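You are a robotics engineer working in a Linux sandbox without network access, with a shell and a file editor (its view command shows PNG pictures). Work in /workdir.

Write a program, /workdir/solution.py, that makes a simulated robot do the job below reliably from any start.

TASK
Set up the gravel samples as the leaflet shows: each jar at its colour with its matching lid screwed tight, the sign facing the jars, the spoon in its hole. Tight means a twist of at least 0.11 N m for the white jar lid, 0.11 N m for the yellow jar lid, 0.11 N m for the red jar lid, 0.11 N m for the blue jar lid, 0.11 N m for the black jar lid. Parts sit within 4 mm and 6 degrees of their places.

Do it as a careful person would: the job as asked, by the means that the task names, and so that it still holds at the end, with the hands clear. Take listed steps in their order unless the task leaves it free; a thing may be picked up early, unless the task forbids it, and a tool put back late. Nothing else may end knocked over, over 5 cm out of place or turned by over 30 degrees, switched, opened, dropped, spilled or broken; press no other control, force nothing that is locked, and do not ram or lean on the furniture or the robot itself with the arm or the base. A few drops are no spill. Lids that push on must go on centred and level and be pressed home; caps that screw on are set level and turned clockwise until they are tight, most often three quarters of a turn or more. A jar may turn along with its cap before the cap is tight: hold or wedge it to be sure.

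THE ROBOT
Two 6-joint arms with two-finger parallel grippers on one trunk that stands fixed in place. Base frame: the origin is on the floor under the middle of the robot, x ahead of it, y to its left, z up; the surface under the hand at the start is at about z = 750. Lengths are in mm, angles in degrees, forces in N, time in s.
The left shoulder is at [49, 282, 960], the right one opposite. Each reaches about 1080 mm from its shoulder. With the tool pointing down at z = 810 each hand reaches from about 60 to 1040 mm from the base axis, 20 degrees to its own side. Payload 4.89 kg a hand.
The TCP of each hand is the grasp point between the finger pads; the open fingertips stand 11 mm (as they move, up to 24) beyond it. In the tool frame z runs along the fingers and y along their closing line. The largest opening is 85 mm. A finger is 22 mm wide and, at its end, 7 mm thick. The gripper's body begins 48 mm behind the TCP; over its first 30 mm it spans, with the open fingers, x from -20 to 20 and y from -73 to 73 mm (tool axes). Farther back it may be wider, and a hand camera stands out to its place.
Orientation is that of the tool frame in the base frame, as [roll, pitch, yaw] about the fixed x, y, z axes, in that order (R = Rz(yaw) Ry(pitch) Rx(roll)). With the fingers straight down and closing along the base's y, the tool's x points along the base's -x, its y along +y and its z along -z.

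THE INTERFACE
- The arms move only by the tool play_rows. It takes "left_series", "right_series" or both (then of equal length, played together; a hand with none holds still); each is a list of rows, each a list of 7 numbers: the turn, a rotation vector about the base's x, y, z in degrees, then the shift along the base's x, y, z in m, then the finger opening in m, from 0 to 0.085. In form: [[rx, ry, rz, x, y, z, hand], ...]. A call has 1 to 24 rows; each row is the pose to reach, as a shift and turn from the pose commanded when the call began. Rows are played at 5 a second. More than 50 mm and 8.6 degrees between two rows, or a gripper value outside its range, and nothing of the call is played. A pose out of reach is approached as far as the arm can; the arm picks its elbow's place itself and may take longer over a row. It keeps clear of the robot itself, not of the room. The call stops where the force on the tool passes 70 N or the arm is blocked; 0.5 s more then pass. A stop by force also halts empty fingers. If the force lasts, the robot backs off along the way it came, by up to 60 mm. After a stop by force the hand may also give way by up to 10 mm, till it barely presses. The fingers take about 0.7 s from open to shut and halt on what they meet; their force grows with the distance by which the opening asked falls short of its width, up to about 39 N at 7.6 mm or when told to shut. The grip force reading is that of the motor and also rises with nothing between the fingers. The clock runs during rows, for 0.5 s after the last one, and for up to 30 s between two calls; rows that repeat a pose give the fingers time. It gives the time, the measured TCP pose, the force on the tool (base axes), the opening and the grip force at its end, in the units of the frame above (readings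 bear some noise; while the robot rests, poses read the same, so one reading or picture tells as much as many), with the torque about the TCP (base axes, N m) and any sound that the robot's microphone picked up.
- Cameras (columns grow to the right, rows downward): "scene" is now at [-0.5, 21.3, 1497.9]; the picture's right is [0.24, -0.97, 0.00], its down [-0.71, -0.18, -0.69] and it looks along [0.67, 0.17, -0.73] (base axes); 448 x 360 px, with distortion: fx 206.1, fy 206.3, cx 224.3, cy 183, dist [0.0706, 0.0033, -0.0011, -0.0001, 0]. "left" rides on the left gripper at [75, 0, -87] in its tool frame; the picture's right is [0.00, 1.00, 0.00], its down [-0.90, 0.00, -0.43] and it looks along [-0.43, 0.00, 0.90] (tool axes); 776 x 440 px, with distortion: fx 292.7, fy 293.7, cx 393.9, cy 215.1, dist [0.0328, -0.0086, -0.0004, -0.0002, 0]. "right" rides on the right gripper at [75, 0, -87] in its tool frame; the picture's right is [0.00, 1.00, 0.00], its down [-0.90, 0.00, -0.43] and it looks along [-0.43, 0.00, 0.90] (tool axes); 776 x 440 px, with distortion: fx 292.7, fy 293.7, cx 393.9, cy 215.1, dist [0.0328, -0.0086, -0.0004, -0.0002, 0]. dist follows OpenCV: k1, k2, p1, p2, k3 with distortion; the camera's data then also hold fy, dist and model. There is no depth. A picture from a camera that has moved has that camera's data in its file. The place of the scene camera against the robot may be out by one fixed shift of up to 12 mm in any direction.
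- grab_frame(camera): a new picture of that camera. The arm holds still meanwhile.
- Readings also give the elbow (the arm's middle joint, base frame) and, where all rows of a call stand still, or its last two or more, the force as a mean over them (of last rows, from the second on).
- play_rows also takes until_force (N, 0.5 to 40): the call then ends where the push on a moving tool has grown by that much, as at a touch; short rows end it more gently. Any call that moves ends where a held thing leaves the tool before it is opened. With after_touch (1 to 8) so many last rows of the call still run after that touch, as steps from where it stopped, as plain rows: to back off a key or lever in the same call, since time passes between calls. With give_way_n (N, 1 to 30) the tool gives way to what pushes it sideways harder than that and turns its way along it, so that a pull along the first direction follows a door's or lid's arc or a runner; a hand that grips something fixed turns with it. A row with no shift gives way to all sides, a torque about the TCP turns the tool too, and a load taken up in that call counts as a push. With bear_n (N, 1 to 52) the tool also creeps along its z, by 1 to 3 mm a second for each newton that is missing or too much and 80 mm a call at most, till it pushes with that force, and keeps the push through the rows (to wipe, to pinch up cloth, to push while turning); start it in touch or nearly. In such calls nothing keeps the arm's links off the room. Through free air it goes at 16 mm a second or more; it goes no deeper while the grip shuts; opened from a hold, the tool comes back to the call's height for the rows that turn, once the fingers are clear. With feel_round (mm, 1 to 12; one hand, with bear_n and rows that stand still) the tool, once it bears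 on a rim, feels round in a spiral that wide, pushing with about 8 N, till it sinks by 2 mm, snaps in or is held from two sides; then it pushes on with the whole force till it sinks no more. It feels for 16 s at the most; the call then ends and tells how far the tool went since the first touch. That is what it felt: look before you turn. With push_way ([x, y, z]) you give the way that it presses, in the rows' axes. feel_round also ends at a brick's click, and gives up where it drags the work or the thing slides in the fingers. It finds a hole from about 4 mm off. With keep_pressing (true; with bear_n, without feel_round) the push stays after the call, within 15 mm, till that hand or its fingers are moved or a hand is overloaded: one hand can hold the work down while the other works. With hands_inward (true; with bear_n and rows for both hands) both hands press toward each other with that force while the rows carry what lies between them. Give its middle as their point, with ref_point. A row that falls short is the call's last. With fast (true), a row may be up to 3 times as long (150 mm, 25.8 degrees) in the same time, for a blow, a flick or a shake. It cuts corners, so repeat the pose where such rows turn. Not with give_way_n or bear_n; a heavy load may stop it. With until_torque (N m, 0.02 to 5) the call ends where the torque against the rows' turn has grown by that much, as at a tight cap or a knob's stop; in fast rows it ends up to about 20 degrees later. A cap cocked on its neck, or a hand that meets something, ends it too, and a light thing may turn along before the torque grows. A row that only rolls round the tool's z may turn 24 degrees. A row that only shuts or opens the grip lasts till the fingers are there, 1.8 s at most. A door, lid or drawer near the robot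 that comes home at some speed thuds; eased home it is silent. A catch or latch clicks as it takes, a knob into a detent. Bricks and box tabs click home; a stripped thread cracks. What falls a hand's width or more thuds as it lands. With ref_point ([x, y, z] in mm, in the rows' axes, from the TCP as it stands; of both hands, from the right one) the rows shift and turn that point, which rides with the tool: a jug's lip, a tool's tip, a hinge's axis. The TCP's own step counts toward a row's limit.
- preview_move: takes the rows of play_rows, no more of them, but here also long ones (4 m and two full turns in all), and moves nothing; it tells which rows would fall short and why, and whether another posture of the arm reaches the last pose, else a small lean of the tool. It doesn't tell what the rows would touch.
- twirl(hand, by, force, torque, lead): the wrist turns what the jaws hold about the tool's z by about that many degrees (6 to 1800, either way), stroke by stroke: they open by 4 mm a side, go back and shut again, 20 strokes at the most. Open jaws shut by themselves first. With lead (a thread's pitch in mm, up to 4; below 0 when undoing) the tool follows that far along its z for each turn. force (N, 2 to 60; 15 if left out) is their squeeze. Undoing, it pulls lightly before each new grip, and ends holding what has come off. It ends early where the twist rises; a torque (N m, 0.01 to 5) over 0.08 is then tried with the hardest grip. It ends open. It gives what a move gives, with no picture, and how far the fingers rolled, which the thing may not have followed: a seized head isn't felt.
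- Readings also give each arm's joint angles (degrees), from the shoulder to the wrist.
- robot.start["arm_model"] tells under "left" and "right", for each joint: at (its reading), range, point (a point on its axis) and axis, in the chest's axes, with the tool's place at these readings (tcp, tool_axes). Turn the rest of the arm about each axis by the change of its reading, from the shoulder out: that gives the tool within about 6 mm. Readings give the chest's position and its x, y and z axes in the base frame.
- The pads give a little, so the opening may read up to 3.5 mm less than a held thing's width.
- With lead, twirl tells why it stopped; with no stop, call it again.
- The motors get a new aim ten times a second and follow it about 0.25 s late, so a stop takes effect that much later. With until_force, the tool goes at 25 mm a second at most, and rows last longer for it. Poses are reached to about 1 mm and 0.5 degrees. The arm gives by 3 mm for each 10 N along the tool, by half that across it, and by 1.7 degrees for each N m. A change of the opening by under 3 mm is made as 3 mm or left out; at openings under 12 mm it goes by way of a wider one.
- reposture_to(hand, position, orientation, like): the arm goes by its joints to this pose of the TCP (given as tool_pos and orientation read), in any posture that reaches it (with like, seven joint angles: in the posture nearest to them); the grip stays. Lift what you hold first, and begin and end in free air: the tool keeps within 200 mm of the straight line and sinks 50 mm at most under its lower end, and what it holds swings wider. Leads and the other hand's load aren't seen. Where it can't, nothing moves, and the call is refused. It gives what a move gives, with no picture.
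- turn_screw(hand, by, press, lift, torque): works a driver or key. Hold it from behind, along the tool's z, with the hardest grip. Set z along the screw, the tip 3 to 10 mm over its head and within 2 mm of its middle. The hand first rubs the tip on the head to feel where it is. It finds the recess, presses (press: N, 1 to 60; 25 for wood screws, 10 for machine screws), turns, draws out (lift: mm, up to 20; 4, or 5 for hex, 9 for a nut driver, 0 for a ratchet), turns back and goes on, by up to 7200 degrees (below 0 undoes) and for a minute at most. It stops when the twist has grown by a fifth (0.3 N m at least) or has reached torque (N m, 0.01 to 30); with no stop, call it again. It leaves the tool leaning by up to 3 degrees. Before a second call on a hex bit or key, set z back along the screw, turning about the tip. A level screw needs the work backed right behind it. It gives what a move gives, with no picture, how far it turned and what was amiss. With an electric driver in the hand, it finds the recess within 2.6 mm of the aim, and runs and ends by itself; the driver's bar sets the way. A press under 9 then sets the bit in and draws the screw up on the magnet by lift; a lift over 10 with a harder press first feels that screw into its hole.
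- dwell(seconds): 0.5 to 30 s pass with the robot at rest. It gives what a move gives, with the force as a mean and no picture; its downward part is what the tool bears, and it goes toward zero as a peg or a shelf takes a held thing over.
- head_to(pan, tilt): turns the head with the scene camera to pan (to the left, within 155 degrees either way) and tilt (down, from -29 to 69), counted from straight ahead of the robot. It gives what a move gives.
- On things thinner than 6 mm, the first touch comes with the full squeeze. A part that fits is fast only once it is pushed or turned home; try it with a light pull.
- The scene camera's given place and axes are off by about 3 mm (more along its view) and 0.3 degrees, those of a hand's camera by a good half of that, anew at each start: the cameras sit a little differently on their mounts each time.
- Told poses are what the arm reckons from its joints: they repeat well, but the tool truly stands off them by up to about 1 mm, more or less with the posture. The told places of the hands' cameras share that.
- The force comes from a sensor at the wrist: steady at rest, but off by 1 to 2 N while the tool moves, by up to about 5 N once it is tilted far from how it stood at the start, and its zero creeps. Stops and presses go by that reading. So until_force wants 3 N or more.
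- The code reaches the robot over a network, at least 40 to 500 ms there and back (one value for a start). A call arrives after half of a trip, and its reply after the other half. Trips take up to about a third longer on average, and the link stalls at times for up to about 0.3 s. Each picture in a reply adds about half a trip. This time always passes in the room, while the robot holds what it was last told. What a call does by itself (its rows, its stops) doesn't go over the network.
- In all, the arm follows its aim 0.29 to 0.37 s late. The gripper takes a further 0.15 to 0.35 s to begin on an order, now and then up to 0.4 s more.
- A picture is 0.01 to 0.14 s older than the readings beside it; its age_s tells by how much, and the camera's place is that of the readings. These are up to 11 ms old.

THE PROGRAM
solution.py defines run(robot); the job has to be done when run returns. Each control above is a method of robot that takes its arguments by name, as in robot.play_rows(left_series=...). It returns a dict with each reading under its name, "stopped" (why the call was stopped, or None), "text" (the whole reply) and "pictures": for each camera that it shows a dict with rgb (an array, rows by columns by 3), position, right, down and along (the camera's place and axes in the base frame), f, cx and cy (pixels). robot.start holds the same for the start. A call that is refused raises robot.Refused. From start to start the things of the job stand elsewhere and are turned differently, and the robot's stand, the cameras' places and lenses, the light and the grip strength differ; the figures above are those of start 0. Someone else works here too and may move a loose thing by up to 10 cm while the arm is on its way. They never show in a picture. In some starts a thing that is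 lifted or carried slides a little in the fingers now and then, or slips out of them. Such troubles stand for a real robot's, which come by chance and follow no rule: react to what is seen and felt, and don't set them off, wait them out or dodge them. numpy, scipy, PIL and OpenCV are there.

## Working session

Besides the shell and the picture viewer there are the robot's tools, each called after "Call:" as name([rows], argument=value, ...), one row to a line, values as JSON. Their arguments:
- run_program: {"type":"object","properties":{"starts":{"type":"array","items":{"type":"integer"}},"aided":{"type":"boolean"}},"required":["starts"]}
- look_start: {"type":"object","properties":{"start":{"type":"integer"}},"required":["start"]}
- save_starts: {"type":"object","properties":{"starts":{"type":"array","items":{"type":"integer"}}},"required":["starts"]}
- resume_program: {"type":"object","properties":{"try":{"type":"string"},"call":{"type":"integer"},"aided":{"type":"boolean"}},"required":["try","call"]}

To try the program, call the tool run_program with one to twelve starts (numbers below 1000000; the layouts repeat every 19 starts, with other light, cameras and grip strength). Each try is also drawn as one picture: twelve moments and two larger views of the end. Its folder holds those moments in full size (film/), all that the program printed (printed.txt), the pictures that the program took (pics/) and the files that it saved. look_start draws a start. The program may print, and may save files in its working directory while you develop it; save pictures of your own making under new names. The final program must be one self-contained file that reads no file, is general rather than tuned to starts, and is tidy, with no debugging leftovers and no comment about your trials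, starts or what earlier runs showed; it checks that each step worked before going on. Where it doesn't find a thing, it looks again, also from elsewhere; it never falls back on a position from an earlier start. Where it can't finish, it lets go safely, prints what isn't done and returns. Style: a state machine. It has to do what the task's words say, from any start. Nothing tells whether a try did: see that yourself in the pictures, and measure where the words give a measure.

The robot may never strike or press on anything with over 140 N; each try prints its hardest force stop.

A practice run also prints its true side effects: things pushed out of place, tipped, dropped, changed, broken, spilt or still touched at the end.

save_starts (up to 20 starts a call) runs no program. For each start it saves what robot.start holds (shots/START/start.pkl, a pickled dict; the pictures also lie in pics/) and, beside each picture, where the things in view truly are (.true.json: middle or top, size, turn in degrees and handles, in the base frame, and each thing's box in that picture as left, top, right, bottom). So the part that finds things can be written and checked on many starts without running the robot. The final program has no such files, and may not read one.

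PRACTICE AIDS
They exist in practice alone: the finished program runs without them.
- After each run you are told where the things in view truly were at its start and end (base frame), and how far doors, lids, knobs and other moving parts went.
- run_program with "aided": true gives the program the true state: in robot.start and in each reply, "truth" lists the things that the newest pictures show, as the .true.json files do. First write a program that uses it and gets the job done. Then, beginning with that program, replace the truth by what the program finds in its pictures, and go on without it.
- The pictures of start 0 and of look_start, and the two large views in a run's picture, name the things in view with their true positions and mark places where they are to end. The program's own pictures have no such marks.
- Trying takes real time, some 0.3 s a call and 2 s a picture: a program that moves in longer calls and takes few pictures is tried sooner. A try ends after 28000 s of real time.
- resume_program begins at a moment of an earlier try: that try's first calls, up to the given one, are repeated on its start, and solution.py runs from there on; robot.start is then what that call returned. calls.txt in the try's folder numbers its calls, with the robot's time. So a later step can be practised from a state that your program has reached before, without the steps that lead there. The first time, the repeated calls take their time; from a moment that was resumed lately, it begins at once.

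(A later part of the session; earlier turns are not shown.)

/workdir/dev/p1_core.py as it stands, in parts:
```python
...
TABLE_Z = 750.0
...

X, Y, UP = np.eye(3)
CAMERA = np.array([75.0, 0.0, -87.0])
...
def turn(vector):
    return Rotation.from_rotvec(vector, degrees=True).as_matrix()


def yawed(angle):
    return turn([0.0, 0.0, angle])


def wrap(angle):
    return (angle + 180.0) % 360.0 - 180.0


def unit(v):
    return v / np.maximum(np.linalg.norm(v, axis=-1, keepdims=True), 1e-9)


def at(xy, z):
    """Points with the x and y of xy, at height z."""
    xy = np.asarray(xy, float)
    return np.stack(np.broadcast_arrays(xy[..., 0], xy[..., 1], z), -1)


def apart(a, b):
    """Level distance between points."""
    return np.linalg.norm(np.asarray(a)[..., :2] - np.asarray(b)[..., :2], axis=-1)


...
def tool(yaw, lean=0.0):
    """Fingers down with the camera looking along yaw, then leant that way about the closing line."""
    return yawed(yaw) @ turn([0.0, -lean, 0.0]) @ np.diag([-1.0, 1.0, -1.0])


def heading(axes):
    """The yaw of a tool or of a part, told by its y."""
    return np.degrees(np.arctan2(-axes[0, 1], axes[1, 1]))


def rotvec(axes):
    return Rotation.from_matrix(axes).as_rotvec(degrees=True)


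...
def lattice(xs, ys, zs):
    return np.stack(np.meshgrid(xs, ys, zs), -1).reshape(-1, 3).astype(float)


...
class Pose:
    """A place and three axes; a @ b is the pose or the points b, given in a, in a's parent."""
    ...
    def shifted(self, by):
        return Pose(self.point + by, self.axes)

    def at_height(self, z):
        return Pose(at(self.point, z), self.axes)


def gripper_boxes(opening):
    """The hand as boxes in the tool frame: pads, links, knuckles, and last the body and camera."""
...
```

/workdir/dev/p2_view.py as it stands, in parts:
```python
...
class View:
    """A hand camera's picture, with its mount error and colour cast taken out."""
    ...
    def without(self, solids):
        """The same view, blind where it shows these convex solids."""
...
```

View /workdir/pics/a.png

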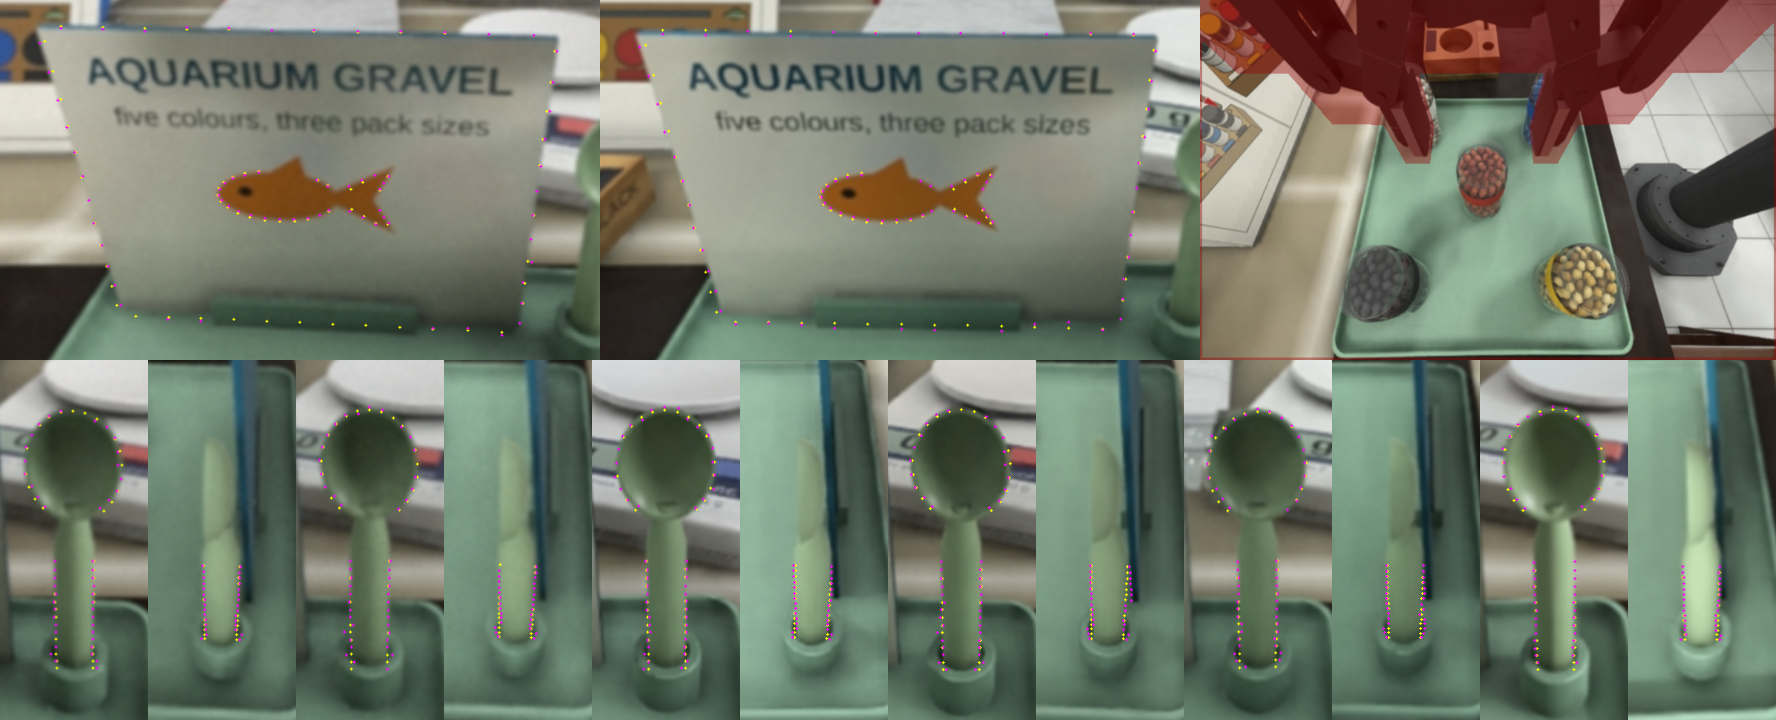

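```bash
cd /workdir; cat dev/e2.py | head -60; cat dev/e3.py
```

```text
def T(b, name, cam='scene'):
    r = b.r.grab_frame(camera=cam)
    for t in r['truth']:
        if t['name'] == name:
            print('   truth', {k: v for k, v in t.items() if k != 'box'}); return t
def run(robot):
    b = Bot(robot)
    h = 'left'
    st = T(b, 'wooden sample stand')
    c = np.array(st['centre']) + Rz(st['yaw']) @ [0, -6, 0]
    b.move(h, [c[0], c[1], 850], tool(st['yaw'] - 90), grip=80, hold=1); b.say('above', h)
    b.snap(h, 's0')
    b.move(h, [c[0], c[1], 781], tool(st['yaw'] - 90), step=15, hold=1); b.say('down', h)
    b.move(h, grip=45, hold=3); b.say('grip', h)
    b.snap(h, 's1')
    b.rel(h, [0, 0, 30], step=10, hold=2); b.say('lift', h)
    T(b, 'wooden sample stand')
    b.move(h, [630, 80, 811], tool(-50 - 90), step=20, hold=1); b.say('carry', h)
    b.rel(h, [0, 0, -35], step=4, until_force=8); b.say('set', h)
    b.move(h, grip=78, hold=3); b.say('open', h)
    b.rel(h, [0, 0, 120])
    st = T(b, 'wooden sample stand')
    for name, i in (('blue', 1), ('red', 0)):
        j = T(b, name + ' gravel jar')['centre']
        b.move(h, [j[0], j[1], 900], tool(0), grip=60, hold=1)
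        b.move(h, [j[0], j[1], 865], tool(0), hold=1); b.snap(h, name + 'j0')
        b.move(h, [j[0], j[1], 813], tool(0), step=20, hold=1); b.say('at jar', h); b.snap(h, name + 'j1')
        b.move(h, grip=25, hold=3); b.say('grip', h)
        b.rel(h, [0, 0, 90], step=25, hold=2); b.say('lift', h); b.snap(h, name + 'j2')
        w = np.array(st['centre']) + Rz(st['yaw']) @ [48 * i, -6, 0]
        b.move(h, [w[0], w[1], 903], tool(st['yaw']), hold=1)
        b.move(h, [w[0], w[1], 843], tool(st['yaw']), hold=1); b.say('over', h); b.snap(h, name + 'j3')
        b.move(h, [w[0], w[1], 805], tool(st['yaw']), step=3, until_force=6); b.say('in', h)
        b.move(h, grip=55, hold=3); b.say('open', h)
        b.rel(h, [0, 0, 90])
        T(b, name + ' gravel jar')
    b.move(h, [560, 400, 1000], tool(0))
    h = 'right'
    l = T(b, 'red jar lid')['centre']
    b.move(h, [710, -170, 900], tool(0), grip=41, hold=1)
    b.move(h, [710, -170, 790], tool(0), hold=1)
    b.rel(h, [0, 0, -30], step=2, until_force=4); b.say('touch 41', h)
    b.rel(h, [0, 0, 40])
    b.move(h, [l[0], l[1], 820], tool(0), grip=58, hold=1); b.snap(h, 'l0')
    b.move(h, [l[0], l[1], 780], tool(0), step=15, hold=1); b.say('at lid', h)
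    b.move(h, grip=30, hold=3); b.say('grip', h)
    b.rel(h, [0, 0, 100], step=25, hold=2); b.say('lift', h); b.snap(h, 'l1')
    j = T(b, 'red gravel jar')['centre']
    b.move(h, [j[0], j[1], 880], tool(st['yaw'] + 40), hold=1)
    b.move(h, [j[0], j[1], 858], tool(st['yaw'] + 40), hold=1); b.say('over', h); b.snap(h, 'l2')
    T(b, 'red jar lid')
    b.move(h, [j[0], j[1], 830], tool(st['yaw'] + 40), step=2, until_force=5); b.say('on', h)
    T(b, 'red jar lid', h)
def run(robot):
    b = Bot(robot); h = 'right'; b.grip[h] = 30
    def rows(rs, tag, **kw):
        b.last = robot.play_rows(right_series=[[0, 0, a, 0, 0, z/1000, g/1000] for a, z, g in rs], **kw); b.say(tag, h)
    for k in range(11):
        F = 10 if k < 5 else 25
        rows([(-20,0,30),(-40,0,30),(-60,0,30),(-80,0,30)], f'turn{k}', bear_n=F, until_torque=0.3)
        TT(b, 'red')
        if b.last['stopped']: break
        u = 0.35*F; z = u + 843 - b.pose(h)[0][2]
        rows([(0,u,30),(0,u,49),(20,u,49),(40,u,49),(60,u,49),(80,u,49),(80,z,49),(80,z,30)], 'back')
    print(b.last['stopped'])
    for k in range(4):
        rows([(-4,0,30),(-8,0,30)], f'more{k}', bear_n=25); TT(b, 'red')
```

```bash
cd /workdir; ls runs/009_start1 runs/009_start1/pics | head -60 | tr '\n' ' '; echo; cat runs/009_start1/pics/$(ls runs/009_start1/pics | grep json | sed -n 5p); head -8 runs/009_start1/calls.txt | cut -c1-200; df -h /workdir | tail -1; du -sh runs
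cat > dev/p6_hand.py <<'E'

# ---------------------------------------------------------------- the hands

class Trouble(Exception):
    """A step didn't work out."""


class Hand:
    """One arm with its gripper and camera."""

    def __init__(self, robot, side):
        self.robot, self.side, self.reply = robot, side, robot.start
        self.sign = 1.0 if side == "left" else -1.0
        self.opening = min(self.read("grip_width"), 85.0)
        self.mount, self.gain = np.zeros(6), np.ones(3)
        model = robot.start["arm_model"][side]
        chest = Pose(robot.start["chest position"], np.transpose(robot.start["chest axes"]))
        joints, across = np.array(model["point"]), np.array(model["axis"][1])
        along = np.array(model["tool_axes"][2])
        self.base = chest @ joints[0]
        self.length = (model["tcp"] - joints[5]) @ along
        wrist = model["tcp"] - self.length * along
        self.offset = (wrist - joints[0]) @ across
        links = np.linalg.norm(np.cross(np.diff([*joints[[1, 3, 4]], wrist], axis=0), across), axis=1)
        self.span, self.wrist = links[0] + links[1], links[2]

    def read(self, name):
        return self.reply[f"{self.side}_{name}"]

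    @property
    def pose(self):
        axes = Rotation.from_euler("xyz", self.read("orientation"), degrees=True).as_matrix()
        return Pose(self.read("tool_pos"), axes)

    def bearing(self, pose):
        """The way that the arm points when the tool has that pose, and the wrist from the base."""
        wrist = pose.point - self.length * pose.axes[:, 2] - self.base
        aside = np.arcsin(np.clip(self.offset / apart(wrist, [0, 0]), -1, 1))
        return np.degrees(np.arctan2(wrist[..., 1], wrist[..., 0]) - aside), wrist

    def slack(self, pose):
        """How much farther the arm could stretch in that pose."""
        angle, wrist = self.bearing(pose)
        c, s, z = np.cos(np.radians(angle)), np.sin(np.radians(angle)), pose.axes[:, 2]
        lean = np.arctan2(z[0] * c + z[1] * s, -z[2])
        return self.span - np.hypot(wrist[..., 0] * c + wrist[..., 1] * s - self.wrist * np.cos(lean),
                                    wrist[..., 2] - self.wrist * np.sin(lean))

    def roll(self, pose):
        """The last joint's angle in that pose."""
        return wrap(heading(pose.axes) - self.bearing(pose)[0])

    def within_reach(self, pose):
        while self.slack(pose) < 10 and apart(pose.point, self.base) > 500:
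            pose = pose.shifted(3.0 * unit(at(self.base - pose.point, 0.0)))
        return pose

    def play(self, rows, **options):
        """Play rows of turn, shift and opening. Tells whether they ran to their end."""
        series = [[float(v) for v in (*spin, *np.divide(shift, 1000), opening / 1000)]
                  for spin, shift, opening in rows]
        self.reply = self.robot.play_rows(**{f"{self.side}_series": series}, **options)
        self.opening = rows[-1][2]
        if self.reply["stopped"] and not options:
            raise Trouble(f"the {self.side} hand was stopped: {self.reply['stopped']}")
        return not self.reply["stopped"]

    def between(self, a, b, step):
        """Poses from a to b that keep the last joint within its range."""
        swing = self.bearing(b)[0] + self.roll(b) - self.bearing(a)[0] - self.roll(a)
        lean = rotvec(yawed(-swing) @ b.axes @ a.axes.T)
        count = max(np.linalg.norm(b.point - a.point) / step, np.linalg.norm(lean + swing * UP) / 8)
        return [Pose(a.point + f * (b.point - a.point), yawed(f * swing) @ turn(f * lean) @ a.axes)
                for f in np.linspace(0, 1, int(count) + 2)[1:]]

    def move(self, *goals, opening=None, step=45.0, **options):
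        """Go through the goals. With until_force, tells whether the way was free."""
        opening = self.opening if opening is None else opening
        path = [self.pose]
        for goal in goals:
            path += self.between(path[-1], goal, step) + ([] if options else [goal])
        for first in range(0, len(path) - 1, 22):
            start = path[first]
            rows = [(rotvec(p.axes @ start.axes.T), p.point - start.point, opening)
                    for p in path[first + 1:first + 23]]
            if not self.play(rows, **options):
                return False
        return True

    def travel(self, goal, over=TRAVEL_Z, **options):
        """Up, across and down to the goal."""
        way = [p.at_height(over) for p in (self.pose, goal) if p.point[2] < over - 3]
        self.move(*way, goal, **options)

    def nudge(self, shift):
        self.play([(np.zeros(3), shift, self.opening)] * 2)

    def settle(self, aim, tip=(0.0, 0.0, 0.0)):
        """Bring a point of the tool frame level over the aim, by what the joints read."""
        for _ in range(3):
            error = at(aim - self.pose @ tip, 0.0)
            if np.linalg.norm(error) > 10:
                raise Trouble(f"the {self.side} hand falls short of its aim")
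            if np.linalg.norm(error) > 0.35:
                self.nudge(error)

    def grip(self, opening):
        """Drive the fingers to an opening. Gives the width at which they come to rest."""
        self.play([(np.zeros(3), np.zeros(3), opening)] * 3)
        return self.read("grip_width")

    def unload(self, keep=0.0):
        """Rise till the hand presses down with no more than keep."""
        press = self.read("force")[2] - keep
        if press > 2:
            self.nudge(GIVE * min(press, 70.0) * UP)

    def solids(self):
        boxes = gripper_boxes(np.clip(self.read("grip_width"), 0, 85)) + [-1, 1]
        return [self.pose @ lattice(*box) for box in boxes]

    def look(self):
        picture = self.robot.grab_frame(camera=self.side)["pictures"][self.side]
        return View(picture, self.mount, self.gain).without(self.solids()[:-1])

    def vantage(self, point, distance, yaw, lean):
        """A pose from which the camera has the point at that distance, well clear of the fingers."""
        axes = tool(yaw, lean)
        pose = Pose(point - distance * tool(yaw, lean + 15)[:, 2] - axes @ CAMERA, axes)
        return self.within_reach(pose.at_height(max(pose.point[2], TRAVEL_Z)))

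    def look_at(self, point, distance, yaw, lean=0.0):
        self.travel(self.vantage(point, distance, yaw, lean), opening=85.0)
        return self.look()

    def park(self):
        self.travel(Pose(at(self.base + 480 * X, TRAVEL_Z + 85), tool(0)), opening=85.0)

E
python3 - <<'E'
s=open('/workdir/dev/p1_core.py').read()
s=s.replace("X, Y, UP = np.eye(3)","TRAVEL_Z = TABLE_Z + 168.0  # an empty hand clears the sign from this height on\nGIVE = 0.33  # mm that the arm gives along the tool for each newton\n\nX, Y, UP = np.eye(3)")
open('/workdir/dev/p1_core.py','w').write(s)
E
```

```text
runs/009_start1: calleft0.pkl calleft1.pkl calleft2.pkl calleft3.pkl calleft4.pkl calls.txt calright0.pkl calright1.pkl calright2.pkl calright3.pkl calright4.pkl film film.png gap.pkl jar_black.pkl jar_blue.pkl jar_red.pkl jar_white.pkl jar_yellow.pkl jars.pkl lid_black.pkl lid_blue.pkl lid_red.pkl lid_white.pkl lid_yellow.pkl lids.pkl pics printed.txt sign0.pkl sign1.pkl solution.py spoon0.pkl spoon1.pkl surveyL.pkl surveyR.pkl  runs/009_start1/pics: 000_left.json 000_left.png 000_right.json 000_right.png 000_scene.json 000_scene.png 002_left.json 002_left.png 004_right.json 004_right.png 008_left.json 008_left.png 011_left.json 011_left.png 013_left.json 013_left.png 016_left.json 016_left.png 018_left.json 018_left.png 020_left.json 020_left.png 
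{"position": [459.5, -200.9, 1187.2], "right": [0.0013, 1.0, 0.0007], "down": [0.7009, -0.0014, 0.7133], "along": [0.7133, -0.0005, -0.7009], "f": 292.7, "cx": 393.9, "cy": 215.1, "fy": 293.7, "dist": [0.0328, -0.0086, -0.0004, -0.0002, 0], "model": "radial", "age_s": 0.017}1 1.5 s play_rows
2 1.6 s grab_frame
3 3.2 s play_rows
4 3.3 s grab_frame
5 5.2 s play_rows
6 8.1 s play_rows
7 8.1 s grab_frame
8 10.7 s play_rows
/dev/vda        252G  1.8G   80G   3% /
383M	runs
```

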